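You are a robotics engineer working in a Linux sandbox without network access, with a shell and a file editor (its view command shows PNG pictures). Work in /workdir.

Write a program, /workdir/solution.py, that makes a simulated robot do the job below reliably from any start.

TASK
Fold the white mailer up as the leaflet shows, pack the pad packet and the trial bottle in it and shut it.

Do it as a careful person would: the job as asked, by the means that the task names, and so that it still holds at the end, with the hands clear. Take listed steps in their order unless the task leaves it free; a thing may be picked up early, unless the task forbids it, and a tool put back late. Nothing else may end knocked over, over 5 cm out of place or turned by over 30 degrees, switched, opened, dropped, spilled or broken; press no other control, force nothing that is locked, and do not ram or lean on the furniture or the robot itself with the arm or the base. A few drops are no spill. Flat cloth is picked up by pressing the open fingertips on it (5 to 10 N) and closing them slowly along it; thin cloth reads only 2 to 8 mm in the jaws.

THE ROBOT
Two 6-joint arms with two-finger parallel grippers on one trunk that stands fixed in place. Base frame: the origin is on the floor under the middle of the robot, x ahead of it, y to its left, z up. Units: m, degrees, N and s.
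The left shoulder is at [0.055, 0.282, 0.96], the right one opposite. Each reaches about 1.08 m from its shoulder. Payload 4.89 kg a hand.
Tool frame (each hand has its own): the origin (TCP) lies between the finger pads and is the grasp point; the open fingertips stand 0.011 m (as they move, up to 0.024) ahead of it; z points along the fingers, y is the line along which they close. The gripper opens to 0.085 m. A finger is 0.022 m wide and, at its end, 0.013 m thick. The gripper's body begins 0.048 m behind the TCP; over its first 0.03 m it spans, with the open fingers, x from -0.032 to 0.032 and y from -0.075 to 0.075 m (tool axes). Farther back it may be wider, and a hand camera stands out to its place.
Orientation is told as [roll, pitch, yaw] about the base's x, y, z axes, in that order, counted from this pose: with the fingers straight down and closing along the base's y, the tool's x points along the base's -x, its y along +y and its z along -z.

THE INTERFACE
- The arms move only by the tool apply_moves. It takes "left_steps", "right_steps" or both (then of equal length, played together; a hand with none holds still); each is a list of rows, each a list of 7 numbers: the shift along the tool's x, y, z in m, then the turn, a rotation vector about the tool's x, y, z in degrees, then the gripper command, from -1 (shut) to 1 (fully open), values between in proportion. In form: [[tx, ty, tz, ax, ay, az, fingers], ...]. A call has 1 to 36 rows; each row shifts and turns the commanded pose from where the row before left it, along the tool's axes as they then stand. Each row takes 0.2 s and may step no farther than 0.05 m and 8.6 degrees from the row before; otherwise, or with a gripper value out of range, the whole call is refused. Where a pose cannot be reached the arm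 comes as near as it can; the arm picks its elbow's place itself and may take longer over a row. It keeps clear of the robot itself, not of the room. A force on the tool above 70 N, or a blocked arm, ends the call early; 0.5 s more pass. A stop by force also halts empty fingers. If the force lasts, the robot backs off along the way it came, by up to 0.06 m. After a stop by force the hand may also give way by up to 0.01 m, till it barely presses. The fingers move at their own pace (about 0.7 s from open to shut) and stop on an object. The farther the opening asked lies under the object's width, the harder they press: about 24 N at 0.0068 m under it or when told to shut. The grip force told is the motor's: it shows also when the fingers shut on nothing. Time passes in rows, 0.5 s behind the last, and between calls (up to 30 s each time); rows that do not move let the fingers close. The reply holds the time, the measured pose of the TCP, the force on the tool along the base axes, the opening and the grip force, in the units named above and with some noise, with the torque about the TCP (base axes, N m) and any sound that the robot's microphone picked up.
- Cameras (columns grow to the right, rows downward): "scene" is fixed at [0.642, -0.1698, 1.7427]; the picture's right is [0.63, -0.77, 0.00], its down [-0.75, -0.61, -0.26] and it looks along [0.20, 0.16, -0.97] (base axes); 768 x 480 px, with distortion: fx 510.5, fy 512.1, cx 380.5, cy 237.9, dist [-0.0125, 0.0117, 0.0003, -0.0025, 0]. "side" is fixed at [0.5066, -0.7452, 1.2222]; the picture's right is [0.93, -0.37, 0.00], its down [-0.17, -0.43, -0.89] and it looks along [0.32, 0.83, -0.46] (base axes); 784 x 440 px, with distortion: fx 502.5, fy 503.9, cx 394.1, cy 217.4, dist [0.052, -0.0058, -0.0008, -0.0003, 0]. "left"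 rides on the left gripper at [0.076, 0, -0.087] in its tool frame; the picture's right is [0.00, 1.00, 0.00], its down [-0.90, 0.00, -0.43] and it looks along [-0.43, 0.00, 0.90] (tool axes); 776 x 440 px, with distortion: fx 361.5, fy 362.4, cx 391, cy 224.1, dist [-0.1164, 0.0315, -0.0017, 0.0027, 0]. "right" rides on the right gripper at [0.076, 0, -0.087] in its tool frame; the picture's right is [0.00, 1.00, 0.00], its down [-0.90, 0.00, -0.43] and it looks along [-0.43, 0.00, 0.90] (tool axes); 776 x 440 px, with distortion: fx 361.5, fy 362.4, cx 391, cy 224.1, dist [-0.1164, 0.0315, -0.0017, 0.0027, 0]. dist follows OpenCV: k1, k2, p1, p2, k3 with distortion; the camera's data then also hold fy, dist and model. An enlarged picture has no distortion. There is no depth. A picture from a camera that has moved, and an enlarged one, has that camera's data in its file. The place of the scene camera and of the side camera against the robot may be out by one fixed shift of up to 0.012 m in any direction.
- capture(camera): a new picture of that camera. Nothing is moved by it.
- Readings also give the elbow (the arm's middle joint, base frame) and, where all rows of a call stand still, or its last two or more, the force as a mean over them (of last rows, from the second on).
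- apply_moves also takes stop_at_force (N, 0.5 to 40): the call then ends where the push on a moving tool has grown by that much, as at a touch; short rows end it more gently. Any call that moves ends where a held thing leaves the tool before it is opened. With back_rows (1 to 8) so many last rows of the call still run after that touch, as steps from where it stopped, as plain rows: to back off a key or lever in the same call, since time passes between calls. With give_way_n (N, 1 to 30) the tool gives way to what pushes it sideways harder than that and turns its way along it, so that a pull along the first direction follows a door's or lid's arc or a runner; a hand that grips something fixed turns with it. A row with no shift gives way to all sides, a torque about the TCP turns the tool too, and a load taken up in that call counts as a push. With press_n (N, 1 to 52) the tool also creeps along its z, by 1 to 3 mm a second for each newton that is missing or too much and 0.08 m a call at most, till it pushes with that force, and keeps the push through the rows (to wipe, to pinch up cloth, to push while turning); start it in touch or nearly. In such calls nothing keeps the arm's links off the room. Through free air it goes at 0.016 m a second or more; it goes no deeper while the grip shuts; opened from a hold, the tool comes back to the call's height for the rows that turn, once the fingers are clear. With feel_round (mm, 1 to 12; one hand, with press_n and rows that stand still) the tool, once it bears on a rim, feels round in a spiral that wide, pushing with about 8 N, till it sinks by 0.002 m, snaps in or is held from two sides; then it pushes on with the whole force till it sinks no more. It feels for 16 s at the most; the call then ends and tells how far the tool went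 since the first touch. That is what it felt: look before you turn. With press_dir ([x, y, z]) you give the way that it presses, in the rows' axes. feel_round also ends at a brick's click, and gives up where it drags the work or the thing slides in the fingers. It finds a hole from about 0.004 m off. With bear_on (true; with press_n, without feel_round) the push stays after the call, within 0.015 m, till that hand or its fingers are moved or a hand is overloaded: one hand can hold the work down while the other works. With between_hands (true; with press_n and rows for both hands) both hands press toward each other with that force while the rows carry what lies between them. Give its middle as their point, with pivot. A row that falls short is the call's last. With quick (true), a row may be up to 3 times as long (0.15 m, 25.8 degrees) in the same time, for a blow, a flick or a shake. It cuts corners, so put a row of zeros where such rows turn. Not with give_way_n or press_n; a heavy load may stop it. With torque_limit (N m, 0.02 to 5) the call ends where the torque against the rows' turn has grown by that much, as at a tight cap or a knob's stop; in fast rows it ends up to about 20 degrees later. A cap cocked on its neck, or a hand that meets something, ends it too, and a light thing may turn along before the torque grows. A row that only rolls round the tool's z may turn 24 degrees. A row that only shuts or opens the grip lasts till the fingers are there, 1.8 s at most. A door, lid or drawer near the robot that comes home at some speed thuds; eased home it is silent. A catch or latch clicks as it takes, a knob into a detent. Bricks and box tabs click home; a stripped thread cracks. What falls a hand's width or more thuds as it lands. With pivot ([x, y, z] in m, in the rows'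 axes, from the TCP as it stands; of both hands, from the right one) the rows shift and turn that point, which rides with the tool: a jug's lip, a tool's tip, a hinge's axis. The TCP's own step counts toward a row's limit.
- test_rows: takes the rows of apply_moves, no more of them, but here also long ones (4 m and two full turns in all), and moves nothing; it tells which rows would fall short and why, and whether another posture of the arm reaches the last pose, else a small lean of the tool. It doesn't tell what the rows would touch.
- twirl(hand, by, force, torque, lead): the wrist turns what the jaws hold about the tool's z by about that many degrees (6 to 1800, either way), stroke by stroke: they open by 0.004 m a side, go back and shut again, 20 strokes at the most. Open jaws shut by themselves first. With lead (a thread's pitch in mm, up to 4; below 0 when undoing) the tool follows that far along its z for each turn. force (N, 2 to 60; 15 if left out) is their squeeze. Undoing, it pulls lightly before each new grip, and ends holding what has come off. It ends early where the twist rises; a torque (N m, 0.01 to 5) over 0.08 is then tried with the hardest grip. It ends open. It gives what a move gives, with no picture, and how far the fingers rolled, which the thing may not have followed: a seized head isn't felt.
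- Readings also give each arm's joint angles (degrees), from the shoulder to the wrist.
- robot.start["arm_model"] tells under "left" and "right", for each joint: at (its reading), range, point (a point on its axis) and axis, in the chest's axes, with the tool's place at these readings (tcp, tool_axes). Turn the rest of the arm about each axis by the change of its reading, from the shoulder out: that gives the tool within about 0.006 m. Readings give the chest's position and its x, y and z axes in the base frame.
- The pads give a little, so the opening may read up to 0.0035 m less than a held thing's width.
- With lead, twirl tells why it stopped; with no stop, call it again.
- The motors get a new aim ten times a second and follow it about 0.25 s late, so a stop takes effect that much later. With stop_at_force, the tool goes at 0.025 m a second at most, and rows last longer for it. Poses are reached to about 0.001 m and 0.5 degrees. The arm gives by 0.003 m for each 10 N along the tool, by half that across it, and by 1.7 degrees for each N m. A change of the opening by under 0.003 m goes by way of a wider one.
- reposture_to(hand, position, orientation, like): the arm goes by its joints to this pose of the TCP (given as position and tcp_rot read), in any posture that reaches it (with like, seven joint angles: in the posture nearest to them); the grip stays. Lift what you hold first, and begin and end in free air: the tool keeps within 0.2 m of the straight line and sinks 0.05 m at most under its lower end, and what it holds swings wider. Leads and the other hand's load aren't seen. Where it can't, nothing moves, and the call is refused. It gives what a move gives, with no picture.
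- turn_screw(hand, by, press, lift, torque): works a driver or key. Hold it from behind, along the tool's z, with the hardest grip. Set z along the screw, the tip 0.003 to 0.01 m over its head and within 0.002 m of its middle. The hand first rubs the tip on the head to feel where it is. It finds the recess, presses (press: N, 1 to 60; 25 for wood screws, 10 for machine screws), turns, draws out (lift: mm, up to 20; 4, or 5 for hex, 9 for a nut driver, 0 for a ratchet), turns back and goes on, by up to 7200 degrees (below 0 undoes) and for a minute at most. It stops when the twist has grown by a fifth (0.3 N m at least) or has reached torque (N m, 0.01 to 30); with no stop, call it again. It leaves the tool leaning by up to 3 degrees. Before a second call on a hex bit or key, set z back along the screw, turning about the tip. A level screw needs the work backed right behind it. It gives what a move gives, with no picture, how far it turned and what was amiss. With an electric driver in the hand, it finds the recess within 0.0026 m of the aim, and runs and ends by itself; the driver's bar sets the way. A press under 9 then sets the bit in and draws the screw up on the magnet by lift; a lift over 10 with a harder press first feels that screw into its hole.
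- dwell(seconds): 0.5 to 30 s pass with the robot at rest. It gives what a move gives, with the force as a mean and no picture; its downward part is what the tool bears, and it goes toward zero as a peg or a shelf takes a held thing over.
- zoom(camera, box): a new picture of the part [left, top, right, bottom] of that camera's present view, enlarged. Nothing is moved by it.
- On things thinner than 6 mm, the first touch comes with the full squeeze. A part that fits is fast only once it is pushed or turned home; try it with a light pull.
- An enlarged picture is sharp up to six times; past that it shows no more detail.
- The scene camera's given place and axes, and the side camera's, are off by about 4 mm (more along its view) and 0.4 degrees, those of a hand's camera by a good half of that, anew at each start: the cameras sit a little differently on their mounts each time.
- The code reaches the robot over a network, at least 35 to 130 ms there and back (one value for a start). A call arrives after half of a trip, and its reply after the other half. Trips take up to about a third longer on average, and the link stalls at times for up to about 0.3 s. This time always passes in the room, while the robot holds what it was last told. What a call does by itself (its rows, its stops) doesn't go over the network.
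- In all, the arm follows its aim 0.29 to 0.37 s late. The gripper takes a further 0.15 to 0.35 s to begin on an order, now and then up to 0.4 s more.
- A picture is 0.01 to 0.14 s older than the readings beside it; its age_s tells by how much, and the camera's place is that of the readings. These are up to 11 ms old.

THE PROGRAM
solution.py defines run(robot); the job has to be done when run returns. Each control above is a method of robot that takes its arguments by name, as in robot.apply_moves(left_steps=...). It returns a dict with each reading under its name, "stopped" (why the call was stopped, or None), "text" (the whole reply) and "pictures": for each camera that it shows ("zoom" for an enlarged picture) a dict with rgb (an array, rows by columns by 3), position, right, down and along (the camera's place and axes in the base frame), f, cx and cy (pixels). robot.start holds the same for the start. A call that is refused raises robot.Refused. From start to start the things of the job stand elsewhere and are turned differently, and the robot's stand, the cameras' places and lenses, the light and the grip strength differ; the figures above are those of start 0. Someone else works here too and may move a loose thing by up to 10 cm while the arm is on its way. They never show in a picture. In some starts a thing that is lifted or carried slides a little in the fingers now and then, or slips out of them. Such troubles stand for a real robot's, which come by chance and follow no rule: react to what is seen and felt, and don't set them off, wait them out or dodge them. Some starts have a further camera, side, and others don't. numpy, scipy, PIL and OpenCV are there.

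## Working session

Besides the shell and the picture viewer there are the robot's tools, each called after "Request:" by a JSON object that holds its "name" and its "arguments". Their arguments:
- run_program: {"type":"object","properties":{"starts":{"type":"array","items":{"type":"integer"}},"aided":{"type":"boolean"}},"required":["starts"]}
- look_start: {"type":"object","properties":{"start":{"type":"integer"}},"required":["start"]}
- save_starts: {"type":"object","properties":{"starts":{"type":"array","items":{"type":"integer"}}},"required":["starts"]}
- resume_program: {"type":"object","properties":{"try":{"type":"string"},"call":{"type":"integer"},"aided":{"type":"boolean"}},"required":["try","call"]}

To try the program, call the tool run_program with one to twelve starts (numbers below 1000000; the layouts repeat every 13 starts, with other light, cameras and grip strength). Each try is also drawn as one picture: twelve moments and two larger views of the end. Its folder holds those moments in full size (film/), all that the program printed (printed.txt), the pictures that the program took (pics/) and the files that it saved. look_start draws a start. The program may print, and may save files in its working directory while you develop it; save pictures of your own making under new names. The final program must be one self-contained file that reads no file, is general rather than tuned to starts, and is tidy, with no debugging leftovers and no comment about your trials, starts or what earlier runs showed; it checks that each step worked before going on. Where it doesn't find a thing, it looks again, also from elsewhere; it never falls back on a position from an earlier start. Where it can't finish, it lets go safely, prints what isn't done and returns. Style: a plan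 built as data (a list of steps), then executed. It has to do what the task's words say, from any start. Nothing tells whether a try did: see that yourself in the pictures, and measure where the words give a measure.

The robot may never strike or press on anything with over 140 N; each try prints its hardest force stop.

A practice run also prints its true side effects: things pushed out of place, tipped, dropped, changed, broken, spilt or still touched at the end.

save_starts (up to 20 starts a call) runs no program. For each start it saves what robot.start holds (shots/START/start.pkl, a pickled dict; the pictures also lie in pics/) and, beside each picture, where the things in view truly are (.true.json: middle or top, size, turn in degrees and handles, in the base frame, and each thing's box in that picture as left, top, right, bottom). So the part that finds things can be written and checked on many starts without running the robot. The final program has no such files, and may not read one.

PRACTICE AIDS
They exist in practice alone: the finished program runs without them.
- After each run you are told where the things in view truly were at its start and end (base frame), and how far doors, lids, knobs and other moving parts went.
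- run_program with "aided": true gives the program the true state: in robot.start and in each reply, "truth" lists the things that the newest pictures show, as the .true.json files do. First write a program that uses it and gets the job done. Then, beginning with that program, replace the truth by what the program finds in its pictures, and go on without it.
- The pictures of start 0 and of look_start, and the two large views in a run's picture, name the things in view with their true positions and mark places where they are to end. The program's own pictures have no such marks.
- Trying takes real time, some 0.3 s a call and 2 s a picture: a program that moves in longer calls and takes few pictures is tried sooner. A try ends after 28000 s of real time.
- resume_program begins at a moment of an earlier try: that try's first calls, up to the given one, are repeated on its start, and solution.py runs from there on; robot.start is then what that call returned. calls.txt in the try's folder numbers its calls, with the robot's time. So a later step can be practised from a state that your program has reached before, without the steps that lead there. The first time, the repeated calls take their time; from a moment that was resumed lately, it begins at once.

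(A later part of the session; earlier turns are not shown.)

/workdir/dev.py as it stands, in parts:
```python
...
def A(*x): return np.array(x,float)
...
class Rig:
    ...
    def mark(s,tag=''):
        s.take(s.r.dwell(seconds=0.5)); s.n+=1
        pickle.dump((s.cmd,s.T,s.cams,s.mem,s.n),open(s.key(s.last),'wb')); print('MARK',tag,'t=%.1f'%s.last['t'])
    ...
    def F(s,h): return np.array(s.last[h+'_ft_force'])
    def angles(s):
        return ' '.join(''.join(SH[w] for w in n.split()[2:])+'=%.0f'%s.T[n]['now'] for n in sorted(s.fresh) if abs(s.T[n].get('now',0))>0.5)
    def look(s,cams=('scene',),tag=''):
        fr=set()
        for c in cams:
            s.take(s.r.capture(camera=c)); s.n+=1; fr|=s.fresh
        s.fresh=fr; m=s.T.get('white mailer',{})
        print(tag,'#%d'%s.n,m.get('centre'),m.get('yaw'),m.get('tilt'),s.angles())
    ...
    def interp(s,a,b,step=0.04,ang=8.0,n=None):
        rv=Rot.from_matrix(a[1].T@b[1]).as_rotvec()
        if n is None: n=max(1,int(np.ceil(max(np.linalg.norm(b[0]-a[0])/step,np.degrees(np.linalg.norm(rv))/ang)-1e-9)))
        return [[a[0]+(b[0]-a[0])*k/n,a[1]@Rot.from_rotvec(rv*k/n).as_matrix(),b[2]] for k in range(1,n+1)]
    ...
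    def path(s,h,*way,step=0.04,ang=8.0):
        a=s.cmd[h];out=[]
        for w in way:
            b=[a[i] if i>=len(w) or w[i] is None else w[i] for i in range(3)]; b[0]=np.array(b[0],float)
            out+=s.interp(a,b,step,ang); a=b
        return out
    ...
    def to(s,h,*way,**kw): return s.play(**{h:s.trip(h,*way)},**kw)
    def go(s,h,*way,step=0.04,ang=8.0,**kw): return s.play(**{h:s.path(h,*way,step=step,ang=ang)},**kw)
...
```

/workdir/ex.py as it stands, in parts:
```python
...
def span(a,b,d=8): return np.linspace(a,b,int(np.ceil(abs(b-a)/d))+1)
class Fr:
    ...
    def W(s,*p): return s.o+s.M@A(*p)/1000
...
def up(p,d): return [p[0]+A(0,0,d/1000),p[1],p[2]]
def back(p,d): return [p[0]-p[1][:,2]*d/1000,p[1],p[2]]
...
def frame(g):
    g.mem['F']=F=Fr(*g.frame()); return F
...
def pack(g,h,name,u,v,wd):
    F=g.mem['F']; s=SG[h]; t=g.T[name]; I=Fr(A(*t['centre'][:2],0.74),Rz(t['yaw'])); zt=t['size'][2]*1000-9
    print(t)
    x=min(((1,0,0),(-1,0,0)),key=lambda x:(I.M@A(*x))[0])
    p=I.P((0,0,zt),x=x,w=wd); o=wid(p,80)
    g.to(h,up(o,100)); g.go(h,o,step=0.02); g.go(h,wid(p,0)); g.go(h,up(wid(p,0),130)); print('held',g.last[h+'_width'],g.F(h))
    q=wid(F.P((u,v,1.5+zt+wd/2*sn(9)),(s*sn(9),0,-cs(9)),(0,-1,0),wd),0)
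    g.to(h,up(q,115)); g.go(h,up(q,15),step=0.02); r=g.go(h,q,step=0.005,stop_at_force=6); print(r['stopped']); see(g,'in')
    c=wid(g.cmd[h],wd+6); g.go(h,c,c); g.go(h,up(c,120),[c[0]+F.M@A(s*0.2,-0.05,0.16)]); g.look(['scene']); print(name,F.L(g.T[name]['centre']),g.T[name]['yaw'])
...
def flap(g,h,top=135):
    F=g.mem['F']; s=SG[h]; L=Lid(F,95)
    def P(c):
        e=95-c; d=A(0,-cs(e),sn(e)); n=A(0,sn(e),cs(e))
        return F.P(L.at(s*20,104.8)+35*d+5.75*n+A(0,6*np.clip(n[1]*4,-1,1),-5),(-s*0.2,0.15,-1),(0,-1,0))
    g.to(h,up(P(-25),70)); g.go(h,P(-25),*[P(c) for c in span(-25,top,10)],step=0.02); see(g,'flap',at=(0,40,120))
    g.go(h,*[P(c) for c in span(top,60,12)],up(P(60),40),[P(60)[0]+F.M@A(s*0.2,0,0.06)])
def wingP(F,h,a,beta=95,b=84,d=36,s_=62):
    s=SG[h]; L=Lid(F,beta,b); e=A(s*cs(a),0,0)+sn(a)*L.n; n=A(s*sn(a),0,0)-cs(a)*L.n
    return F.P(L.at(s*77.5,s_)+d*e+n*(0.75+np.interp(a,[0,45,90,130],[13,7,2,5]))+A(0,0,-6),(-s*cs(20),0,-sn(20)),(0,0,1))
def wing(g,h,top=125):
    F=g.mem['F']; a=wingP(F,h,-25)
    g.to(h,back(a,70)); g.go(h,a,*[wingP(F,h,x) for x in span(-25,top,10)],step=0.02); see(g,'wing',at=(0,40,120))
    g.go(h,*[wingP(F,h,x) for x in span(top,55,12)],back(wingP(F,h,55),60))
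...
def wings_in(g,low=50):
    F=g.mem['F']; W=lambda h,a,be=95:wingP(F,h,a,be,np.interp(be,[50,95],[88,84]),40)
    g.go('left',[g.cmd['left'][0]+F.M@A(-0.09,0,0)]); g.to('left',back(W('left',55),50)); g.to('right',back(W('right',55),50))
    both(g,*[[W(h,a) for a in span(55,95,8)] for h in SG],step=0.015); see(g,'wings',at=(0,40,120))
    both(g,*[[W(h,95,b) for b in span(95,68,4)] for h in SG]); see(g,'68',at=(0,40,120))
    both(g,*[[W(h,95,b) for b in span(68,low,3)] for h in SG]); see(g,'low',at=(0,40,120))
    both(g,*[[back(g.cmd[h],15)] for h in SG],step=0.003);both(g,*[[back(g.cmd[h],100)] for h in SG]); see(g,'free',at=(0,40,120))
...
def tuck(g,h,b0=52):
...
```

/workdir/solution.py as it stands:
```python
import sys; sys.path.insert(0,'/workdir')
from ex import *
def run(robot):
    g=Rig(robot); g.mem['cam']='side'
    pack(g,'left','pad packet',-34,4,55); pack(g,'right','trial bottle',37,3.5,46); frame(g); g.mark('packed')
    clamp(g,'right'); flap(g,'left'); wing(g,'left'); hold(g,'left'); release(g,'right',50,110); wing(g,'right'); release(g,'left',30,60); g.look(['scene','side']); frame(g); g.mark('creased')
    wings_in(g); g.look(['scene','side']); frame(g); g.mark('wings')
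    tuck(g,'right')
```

```bash
cd /workdir
python3 - <<'EOF'
s=open('ex.py').read()
s=s.replace("g.to(h,up(q,115)); g.go(h,up(q,15)","g.to(h,[q[0]+F.M@A(s*0.22,-0.01,0.115),q[1]],up(q,115)); g.go(h,up(q,15)")
s=s.replace("    g.to(h,up(o,100)); g.go(h,o","    g.to(h,up(o,130)); g.go(h,o").replace("    print(t)\n","")
open('ex.py','w').write(s)
s=open('dev.py').read()
s=s.replace("if abs(s.T[n].get('now',0))>0.5)","if abs(s.T[n].get('now',0))>0.5 and not(s.mem.get('tray') and abs(s.T[n]['now']-90)<4 and n.split()[-2:][0] in('outer','inner','wall','front','back') and len(n.split())==5))")
open('dev.py','w').write(s)
EOF
sed -i "s/g.mem\['cam'\]='side'/g.mem['cam']='side'; g.mem['tray']=1/" solution.py
```

```text
(no output)
```

Request:
{"name": "resume_program", "arguments": {"try": "033_start4", "call": 121, "aided": true}}

```text
start 4: the program crashed; ended at 367 s after 64 calls; force stops 0; side effects: none; picture: runs/035_start4/film.png
truly, at the start (base frame, m): white mailer middle [0.749, 0.106, 0.741], turned -92.0 degrees; pad packet middle [0.916, 0.352, 0.749], turned -1.0 degrees; white mailer inside top [0.753, 0.106, 0.742], turned -92.0 degrees; trial bottle middle [0.661, -0.228, 0.75], turned -73.0 degrees; white mailer right front ear middle [0.662, 0.002, 0.741], turned to -0.0 degrees (shut 90.0, open 0.0); white mailer right inner wall middle [0.743, -0.08, 0.741], turned to 0.0 degrees (shut 90.0, open 0.0); white mailer right wall top middle [0.744, -0.046, 0.741], turned to 0.0 degrees (shut 90.0, open 0.0); white mailer right outer wall middle [0.745, -0.012, 0.741], turned to -0.0 degrees (shut 90.0, open 0.0); white mailer front wall middle [0.664, 0.109, 0.741], turned to 0.0 degrees (shut 90.0, open 0.0); white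 mailer right back ear middle [0.829, -0.003, 0.741], turned to 0.0 degrees (shut 90.0, open 0.0)
truly, at the end (base frame, m): white mailer middle [0.713, 0.118, 0.741], turned -87.0 degrees; pad packet middle [0.714, 0.154, 0.751], turned 2.0 degrees; white mailer inside top [0.717, 0.118, 0.742], turned -87.0 degrees; trial bottle middle [0.719, 0.08, 0.752], turned 2.0 degrees; white mailer right lid wing middle [0.762, 0.031, 0.86], turned to 61.7 degrees (shut 90.0, open 0.0); white mailer left lid wing middle [0.753, 0.207, 0.86], turned to 64.8 degrees (shut 90.0, open 0.0); white mailer right wall top middle [0.717, 0.034, 0.805], turned to 88.7 degrees (shut 90.0, open 0.0); white mailer left wall top middle [0.709, 0.201, 0.805], turned to 87.1 degrees (shut 90.0, open 0.0); white mailer right outer wall middle [0.717, 0.032, 0.773], turned to 89.6 degrees (shut 90.0, open 0.0); white mailer right front ear middle [0.687, 0.033, 0.772], turned to 89.5 degrees (shut 90.0, open 0.0); white mailer right inner wall middle [0.717, 0.037, 0.774], turned to 90.6 degrees (shut 90.0, open 0.0); white mailer left outer wall middle [0.709, 0.204, 0.773], turned to 89.6 degrees (shut 90.0, open 0.0); white mailer left front ear middle [0.679, 0.2, 0.772], turned to 89.5 degrees (shut 90.0, open 0.0); white mailer left inner wall middle [0.709, 0.199, 0.774], turned to 92.7 degrees (shut 90.0, open 0.0); white mailer right back ear middle [0.75, 0.036, 0.774], turned to 89.4 degrees (shut 90.0, open 0.0); white mailer left back ear middle [0.743, 0.203, 0.774], turned to 89.4 degrees (shut 90.0, open 0.0)
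truly, parts that move: white mailer right front ear turns from 90 (shut) to 0 (open) degrees: -0 at the start, -0 to 89.5 on the way, 89.5 at the end; white mailer right inner wall turns from 90 (shut) to 0 (open) degrees: 0 at the start, 0 to 91 on the way, 90.6 at the end; white mailer right wall top turns from 90 (shut) to 0 (open) degrees: 0 at the start, 0 to 89.2 on the way, 88.7 at the end; white mailer right outer wall turns from 90 (shut) to 0 (open) degrees: -0 at the start, -0 to 89.7 on the way, 89.6 at the end; white mailer front wall turns from 90 (shut) to 0 (open) degrees: 0 at the start, 0 to 89.6 on the way, 89.2 at the end; white mailer right back ear turns from 90 (shut) to 0 (open) degrees: 0 at the start, 0 to 89.5 on the way, 89.4 at the end; white mailer left lid wing turns from 90 (shut) to 0 (open) degrees: 1.1 at the start, 1 to 126.5 on the way, 64.8 at the end; white mailer left wall top turns from 90 (shut) to 0 (open) degrees: 87.6 at the start, 87.1 to 87.7 on the way, 87.1 at the end
[0.712, 0.115, 0.741] -88.0 0 Llidwg=1
pad packet [-37.87215294   4.32435336  11.        ] 2.0
held 0.0458 [-0.5 -0.8  0.1]
None
in z#137 [0.712, 0.115, 0.741] -88.0 0 Bw=84 Fw=90 lid=1
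      F [ 0 -1  0] [0 0 4] w 0.0613 0.0458
 #140 [0.712, 0.115, 0.741] -88.0 0 Llidwg=1
trial bottle [36.22236625  5.73935391 12.        ] 2.0
MARK packed t=292.3
clamp z#145 [0.713, 0.114, 0.741] -87.0 0 Bw=84 Fw=90 Llidwg=1 lid=1
      F [0 0 1] [-1  0  0] w 0.0614 0.0021
flap z#148 [0.712, 0.114, 0.741] -87.0 0 Bw=84 Llidwg=1 lid=1 Rlidwg=1 tuck=134
      F [ 0 -1  2] [0 0 0] w 0.0 0.0021
wing z#152 [0.712, 0.114, 0.741] -87.0 0 Llidwg=126 lid=1 Rlidwg=1 tuck=70
      F [-1 -1  0] [ 2 -1  0] w 0.0 0.0021
hold z#158 [0.713, 0.117, 0.741] -88.0 0 Bw=84 Fw=89 Llidwg=65 lid=1 tuck=70
      F [3 1 0] [-3 -1  0] w 0.0068 0.0021
wing z#162 [0.713, 0.119, 0.742] -87.0 0 Fw=89 Llidwg=65 lid=2 Rlidwg=121 tuck=70
      F [0 0 0] [1 0 0] w 0.0068 0.0
 #166 [0.714, 0.118, 0.741] -88.0 0 Fw=89 Llidwg=65 lid=1 Rlidwg=62 tuck=70
MARK creased t=348.2
wings z#172 [0.713, 0.118, 0.741] -87.0 0 Llidwg=95 lid=1 Rlidwg=96 tuck=70
      F [-1  1  1] [1 1 0] w 0.0 0.0
68 z#174 [0.713, 0.118, 0.741] -87.0 0 Llidwg=93 lid=1 Rlidwg=92 tuck=70
      F [-1 -1  1] [-1  0  0] w 0.0 0.0
low z#176 [0.713, 0.118, 0.741] -87.0 0 Fw=89 Llidwg=65 Rlidwg=62
      F [0 0 0] [0 0 0] w 0.0 0.0
free z#179 [0.713, 0.118, 0.741] -87.0 0 Llidwg=65 Rlidwg=62 tuck=70
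      F [ 0 -1  1] [0 0 0] w 0.0 0.0
 #181 [0.713, 0.118, 0.741] -87.0 0 Llidwg=65 Rlidwg=62 tuck=70
MARK wings t=366.9
Traceback (most recent call last):
  File "solution.py", line 8, in run
    tuck(g,'right')
    ~~~~^^^^^^^^^^^
  File "/workdir/ex.py", line 164, in tuck
    g.to(h,back(a,70)); g.go(h,a,step=0.02); see(g,'ridge',at=(0,0,100))
    ~~~~^^^^^^^^^^^^^^
  File "/workdir/dev.py", line 110, in to
    def to(s,h,*way,**kw): return s.play(**{h:s.trip(h,*way)},**kw)
                                              ~~~~~~^^^^^^^^
  File "/workdir/dev.py", line 103, in trip
    qb=k.solve(b[0],b[1]); n=max(1,int(np.ceil(np.linalg.norm(b[0]-a[0])/step)))
  File "/workdir/dev.py", line 143, in solve
    raise RuntimeError('no ik %s %s'%(p,np.round(q)))
RuntimeError: no ik [0.72186554 0.1084509  0.9534889 ] [ 28.  78.   2.  53.  84. -66.]
```

```bash
cd /workdir
python3 - <<'EOF'
s=open('ex.py').read()
s=s.replace("W=lambda h,a,be=95:wingP(F,h,a,be,np.interp(be,[50,95],[88,84]),40)","W=lambda h,a,be=95:wingP(F,h,a,be,np.interp(be,[50,95],[88,84]),22,np.interp(be,[70,95],[62,76]))")
s=s.replace("W(h,a) for a in span(55,95,8)","W(h,a) for a in span(45,99,8)").replace("W(h,95,b)","W(h,99,b)").replace("back(W('left',55),50)","back(W('left',45),50)").replace("back(W('right',55),50)","back(W('right',45),50)")
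open('ex.py','w').write(s)
EOF
grep dwell runs/035*/calls.txt | tail -3
cat > solution.py <<'EOF'
import sys; sys.path.insert(0,'/workdir')
from ex import *
def run(robot):
    g=Rig(robot)
    wings_in(g); g.look(['scene','side']); frame(g); g.mark('wings')
    tuck(g,'left')
EOF
```

```text
144 292.3 s dwell
170 348.2 s dwell
185 366.9 s dwell
```

```bash
cd /workdir && cat solution.py && cat dev.py
```

```text
import sys; sys.path.insert(0,'/workdir')
from ex import *
def run(robot):
    g=Rig(robot)
    wings_in(g); g.look(['scene','side']); frame(g); g.mark('wings')
    tuck(g,'left')
import numpy as np, time, json, pickle
np.set_printoptions(suppress=True)
from scipy.spatial.transform import Rotation as Rot
R0=np.diag([-1.,1.,-1.])
def rpy2R(a): return Rot.from_euler('xyz',a,degrees=True).as_matrix()@R0
def R2rpy(R): return Rot.from_matrix(R@R0.T).as_euler('xyz',degrees=True)
def rot(axis,deg):
    a=np.array(axis,float); return Rot.from_rotvec(a/np.linalg.norm(a)*np.radians(deg)).as_matrix()
def Rz(d): return rot([0,0,1],d)
def A(*x): return np.array(x,float)
def G(w): return float(np.clip(w/0.085*2-1,-1,1))
def tipz(w):
    y=0.037-(0.0854-w)/2
    return 0.011+np.sqrt(0.0575**2-y*y)-0.044
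SH={'left':'L','right':'R','front':'F','back':'B','outer':'o','inner':'i','wall':'w','top':'t','ear':'e','lid':'lid','wing':'wg','tuck':'tuck','flap':''}
class Rig:
    def __init__(s,robot):
        s.r=robot; s.last=robot.start; s.cmd={}; s.T={}; s.n=0
        for h in('left','right'):
            s.sync(h); s.cmd[h][2]=s.last[h+'_width'] if s.last[h+'_width']>0.004 else 0
        s.take(robot.start); st=pickle.load(open('/workdir/shots/0/start.pkl','rb')); s.kin={h:Kin(st,h) for h in('left','right')}
        if robot.start['t']>0:
            import glob,os
            num=lambda f:np.array(os.path.basename(f)[:-4].split('_'),float)
            k=num(s.key(robot.start))
            f=min(glob.glob('/workdir/states/*.pkl'),key=lambda f:(round(np.linalg.norm((num(f)-k)/[0.03*k[0]+1,0.004,0.004])/2),-os.path.getmtime(f)))
            s.cmd,s.T,s.cams,s.mem,s.n=pickle.load(open(f,'rb'))
        else: s.cams={k:dict(v,rgb=np.zeros(v['rgb'].shape[:2]+(0,))) for k,v in robot.start['pictures'].items()}; s.mem={}
    def key(s,r): return '/workdir/states/%.1f_%.3f_%.3f.pkl'%(r['t'],r['left_position'][0],r['right_position'][0])
    def mark(s,tag=''):
        s.take(s.r.dwell(seconds=0.5)); s.n+=1
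        pickle.dump((s.cmd,s.T,s.cams,s.mem,s.n),open(s.key(s.last),'wb')); print('MARK',tag,'t=%.1f'%s.last['t'])
    def take(s,r):
        s.last=r if 'left_position' in r else s.last
        s.fresh=set()
        tr=r.get('truth') or []
        if isinstance(tr,dict): tr=tr['things']
        for t in tr: s.T[t['name']]=t; s.fresh.add(t['name'])
    def meas(s,h): return np.array(s.last[h+'_position']),rpy2R(s.last[h+'_tcp_rot'])
    def sync(s,h):
        p,R=s.meas(h); s.cmd[h]=[p,R,s.cmd[h][2] if h in s.cmd else 0.085]
    def F(s,h): return np.array(s.last[h+'_ft_force'])
    def angles(s):
        return ' '.join(''.join(SH[w] for w in n.split()[2:])+'=%.0f'%s.T[n]['now'] for n in sorted(s.fresh) if abs(s.T[n].get('now',0))>0.5 and not(s.mem.get('tray') and abs(s.T[n]['now']-90)<4 and n.split()[-2:][0] in('outer','inner','wall','front','back') and len(n.split())==5))
    def look(s,cams=('scene',),tag=''):
        fr=set()
        for c in cams:
            s.take(s.r.capture(camera=c)); s.n+=1; fr|=s.fresh
        s.fresh=fr; m=s.T.get('white mailer',{})
        print(tag,'#%d'%s.n,m.get('centre'),m.get('yaw'),m.get('tilt'),s.angles())
    def frame(s):
        m=s.T['white mailer']; return A(m['centre'][0],m['centre'][1],0.74),Rz(m['yaw'])
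    def interp(s,a,b,step=0.04,ang=8.0,n=None):
        rv=Rot.from_matrix(a[1].T@b[1]).as_rotvec()
        if n is None: n=max(1,int(np.ceil(max(np.linalg.norm(b[0]-a[0])/step,np.degrees(np.linalg.norm(rv))/ang)-1e-9)))
        return [[a[0]+(b[0]-a[0])*k/n,a[1]@Rot.from_rotvec(rv*k/n).as_matrix(),b[2]] for k in range(1,n+1)]
    def rows(s,h,path):
        out=[];p,R,_=s.cmd[h]
        for q,Q,w in path:
            out.append([*map(float,R.T@(q-p)),*map(float,np.degrees(Rot.from_matrix(R.T@Q).as_rotvec())),G(w)]); p,R=q,Q
        return out
    def play(s,left=None,right=None,**kw):
        P={h:list(p) for h,p in(('left',left),('right',right)) if p}
        n=max(len(p) for p in P.values())
        for p in P.values(): p+=[p[-1]]*(n-len(p))
        for h,p in P.items():
            q=np.delete(s.last[h+'_joint angles'],2)
            for j,(a,b,_) in enumerate(p):
                q,e=s.kin[h].ik(a,b,q)
                if e>0.002: raise RuntimeError('UNREACH %s row %d/%d %s %s e=%.3f'%(h,j,n,np.round(a,3),np.round(q),e))
        for i in range(0,n,36):
            r=s.r.apply_moves(**{h+'_steps':s.rows(h,p[i:i+36]) for h,p in P.items()},**kw); s.n+=1
            s.take(r)
            for h,p in P.items(): s.cmd[h]=list(p[i:i+36][-1])
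            short=[k+': '+str(r[k]) for k in r if 'reach' in k or 'short' in str(r[k])[:300] and k not in('text','truth')]
            if short:
                print('SHORT',s.n,short)
                raise RuntimeError('short')
            if r['stopped'] or 'press_n' in kw:
                for h in P: s.sync(h)
            known=("mean force",'position','tcp_rot','ft_force','ft_torque','width','grasp_force','joint angles','elbow','axes',"z of")
            for k in r:
                if k not in('t','text','stopped','truth','pictures') and not k.endswith(known) and not k.startswith('stopped'): print('  NOTE',s.n,k,':',r[k])
            if r['stopped'] and 'held thing' in r['stopped']:
                import re
                j=i+int(re.search(r'row (\d+)',r['stopped']).group(1))-1; print('  (left the tool, row %d/%d)'%(j+1,n))
                return s.play(**{h:s.interp(s.cmd[h],p[j])+p[j+1:] for h,p in P.items()},**kw)
            if r['stopped']:
                if 'stop_at_force' not in kw: raise RuntimeError('STOP %d %s'%(s.n,r['stopped']))
                break
        return r
    def path(s,h,*way,step=0.04,ang=8.0):
        a=s.cmd[h];out=[]
        for w in way:
            b=[a[i] if i>=len(w) or w[i] is None else w[i] for i in range(3)]; b[0]=np.array(b[0],float)
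            out+=s.interp(a,b,step,ang); a=b
        return out
    def trip(s,h,*way,step=0.045,ang=8.0):
        "like path, but turns the way that keeps joint 6 in range"
        k=s.kin[h]; a=s.cmd[h]; out=[]; qa,_=k.ik(a[0],a[1],np.delete(s.last[h+'_joint angles'],2))
        for b in way:
            b=[a[i] if i>=len(b) or b[i] is None else b[i] for i in range(3)]
            qb=k.solve(b[0],b[1]); n=max(1,int(np.ceil(np.linalg.norm(b[0]-a[0])/step)))
            while True:
                Rs=[a[1]]+[k.fk(qa+(qb-qa)*i/n)[1] for i in range(1,n)]+[b[1]]
                if max(Rot.from_matrix(x.T@y).magnitude() for x,y in zip(Rs,Rs[1:]))<np.radians(ang): break
                n+=1
            out+=[[a[0]+(b[0]-a[0])*i/n,Rs[i],b[2]] for i in range(1,n+1)]; a,qa=b,qb
        return out
    def to(s,h,*way,**kw): return s.play(**{h:s.trip(h,*way)},**kw)
    def go(s,h,*way,step=0.04,ang=8.0,**kw): return s.play(**{h:s.path(h,*way,step=step,ang=ang)},**kw)
    def st(s,h,tag=''):
        p,R=s.meas(h); print(tag,h,'t',s.last['t'],'p',p,'err',np.round((p-s.cmd[h][0])*1000,1),'rot',s.last[h+'_tcp_rot'],'F',s.last[h+'_ft_force'],'w',s.last[h+'_width'])

class Kin:
    def __init__(s,start,h):
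        m=start['arm_model'][h]; idx=[0,1,3,4,5,6]
        C=np.array(start['chest position'])
        s.at=np.array(m['at'])[idx]; s.rng=np.array(m['range'])[idx]
        s.pt=np.array(m['point'])[idx]+C; s.ax=np.array(m['axis'])[idx]; s.ax/=np.linalg.norm(s.ax,axis=1)[:,None]
        s.p=np.array(m['tcp'])+C; s.R=np.array(m['tool_axes']).T
    def fk(s,q):
        R=np.eye(3);t=np.zeros(3);pts=[];axs=[]
        for i in range(6):
            pts.append(R@s.pt[i]+t); axs.append(R@s.ax[i])
            Q=Rot.from_rotvec(s.ax[i]*np.radians(q[i]-s.at[i])).as_matrix()
            t=t+R@(s.pt[i]-Q@s.pt[i]); R=R@Q
        return R@s.p+t,R@s.R,np.array(pts),np.array(axs)
    def ik(s,p,R,q,it=40):
        q=np.array(q,float)
        for _ in range(it):
            P,Q,pts,axs=s.fk(q)
            e=np.r_[p-P,0.3*Rot.from_matrix(R@Q.T).as_rotvec()]
            if np.linalg.norm(e)<2e-4: break
            J=np.r_[np.cross(axs,P-pts).T,0.3*axs.T]
            d=np.degrees(J.T@np.linalg.solve(J@J.T+1e-4*np.eye(6),e))
            q=np.clip(q+d*min(1,20/abs(d).max()),s.rng[:,0],s.rng[:,1])
        return q,np.linalg.norm(e)
    def solve(s,p,R):
        for q6 in(0,120,-120):
            q,e=s.ik(p,R,[0,30,90,120,90,q6],100)
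            if e<0.001: return q
        raise RuntimeError('no ik %s %s'%(p,np.round(q)))
def px(c,p):
    d=np.array(p)-c['position']; z=d@c['along']
    return c['cx']+c['f']*(d@c['right'])/z, c['cy']+c['f']*(d@c['down'])/z, c['f']/z
def zoom(g,cam,p,half=0.1,tag=''):
    c=g.r.start['pictures'][cam] if 'cams' not in g.__dict__ else g.cams[cam]
    x,y,k=px(c,p); half*=k; H,W=c['rgb'].shape[:2]
    r=g.r.zoom(camera=cam,box=[int(max(0,x-half*1.7)),int(max(0,y-half)),int(min(W,x+half*1.7)),int(min(H,y+half))]); g.take(r); g.n+=1
    m=g.T.get('white mailer',{})
    print(tag,'z#%d'%g.n,m.get('centre'),m.get('yaw'),m.get('tilt'),g.angles())
    return r
def Rzy(z,y):
    z=A(*z)/np.linalg.norm(z); y=A(*y); y=y-z*(y@z); y/=np.linalg.norm(y); return np.array([np.cross(y,z),y,z]).T
```

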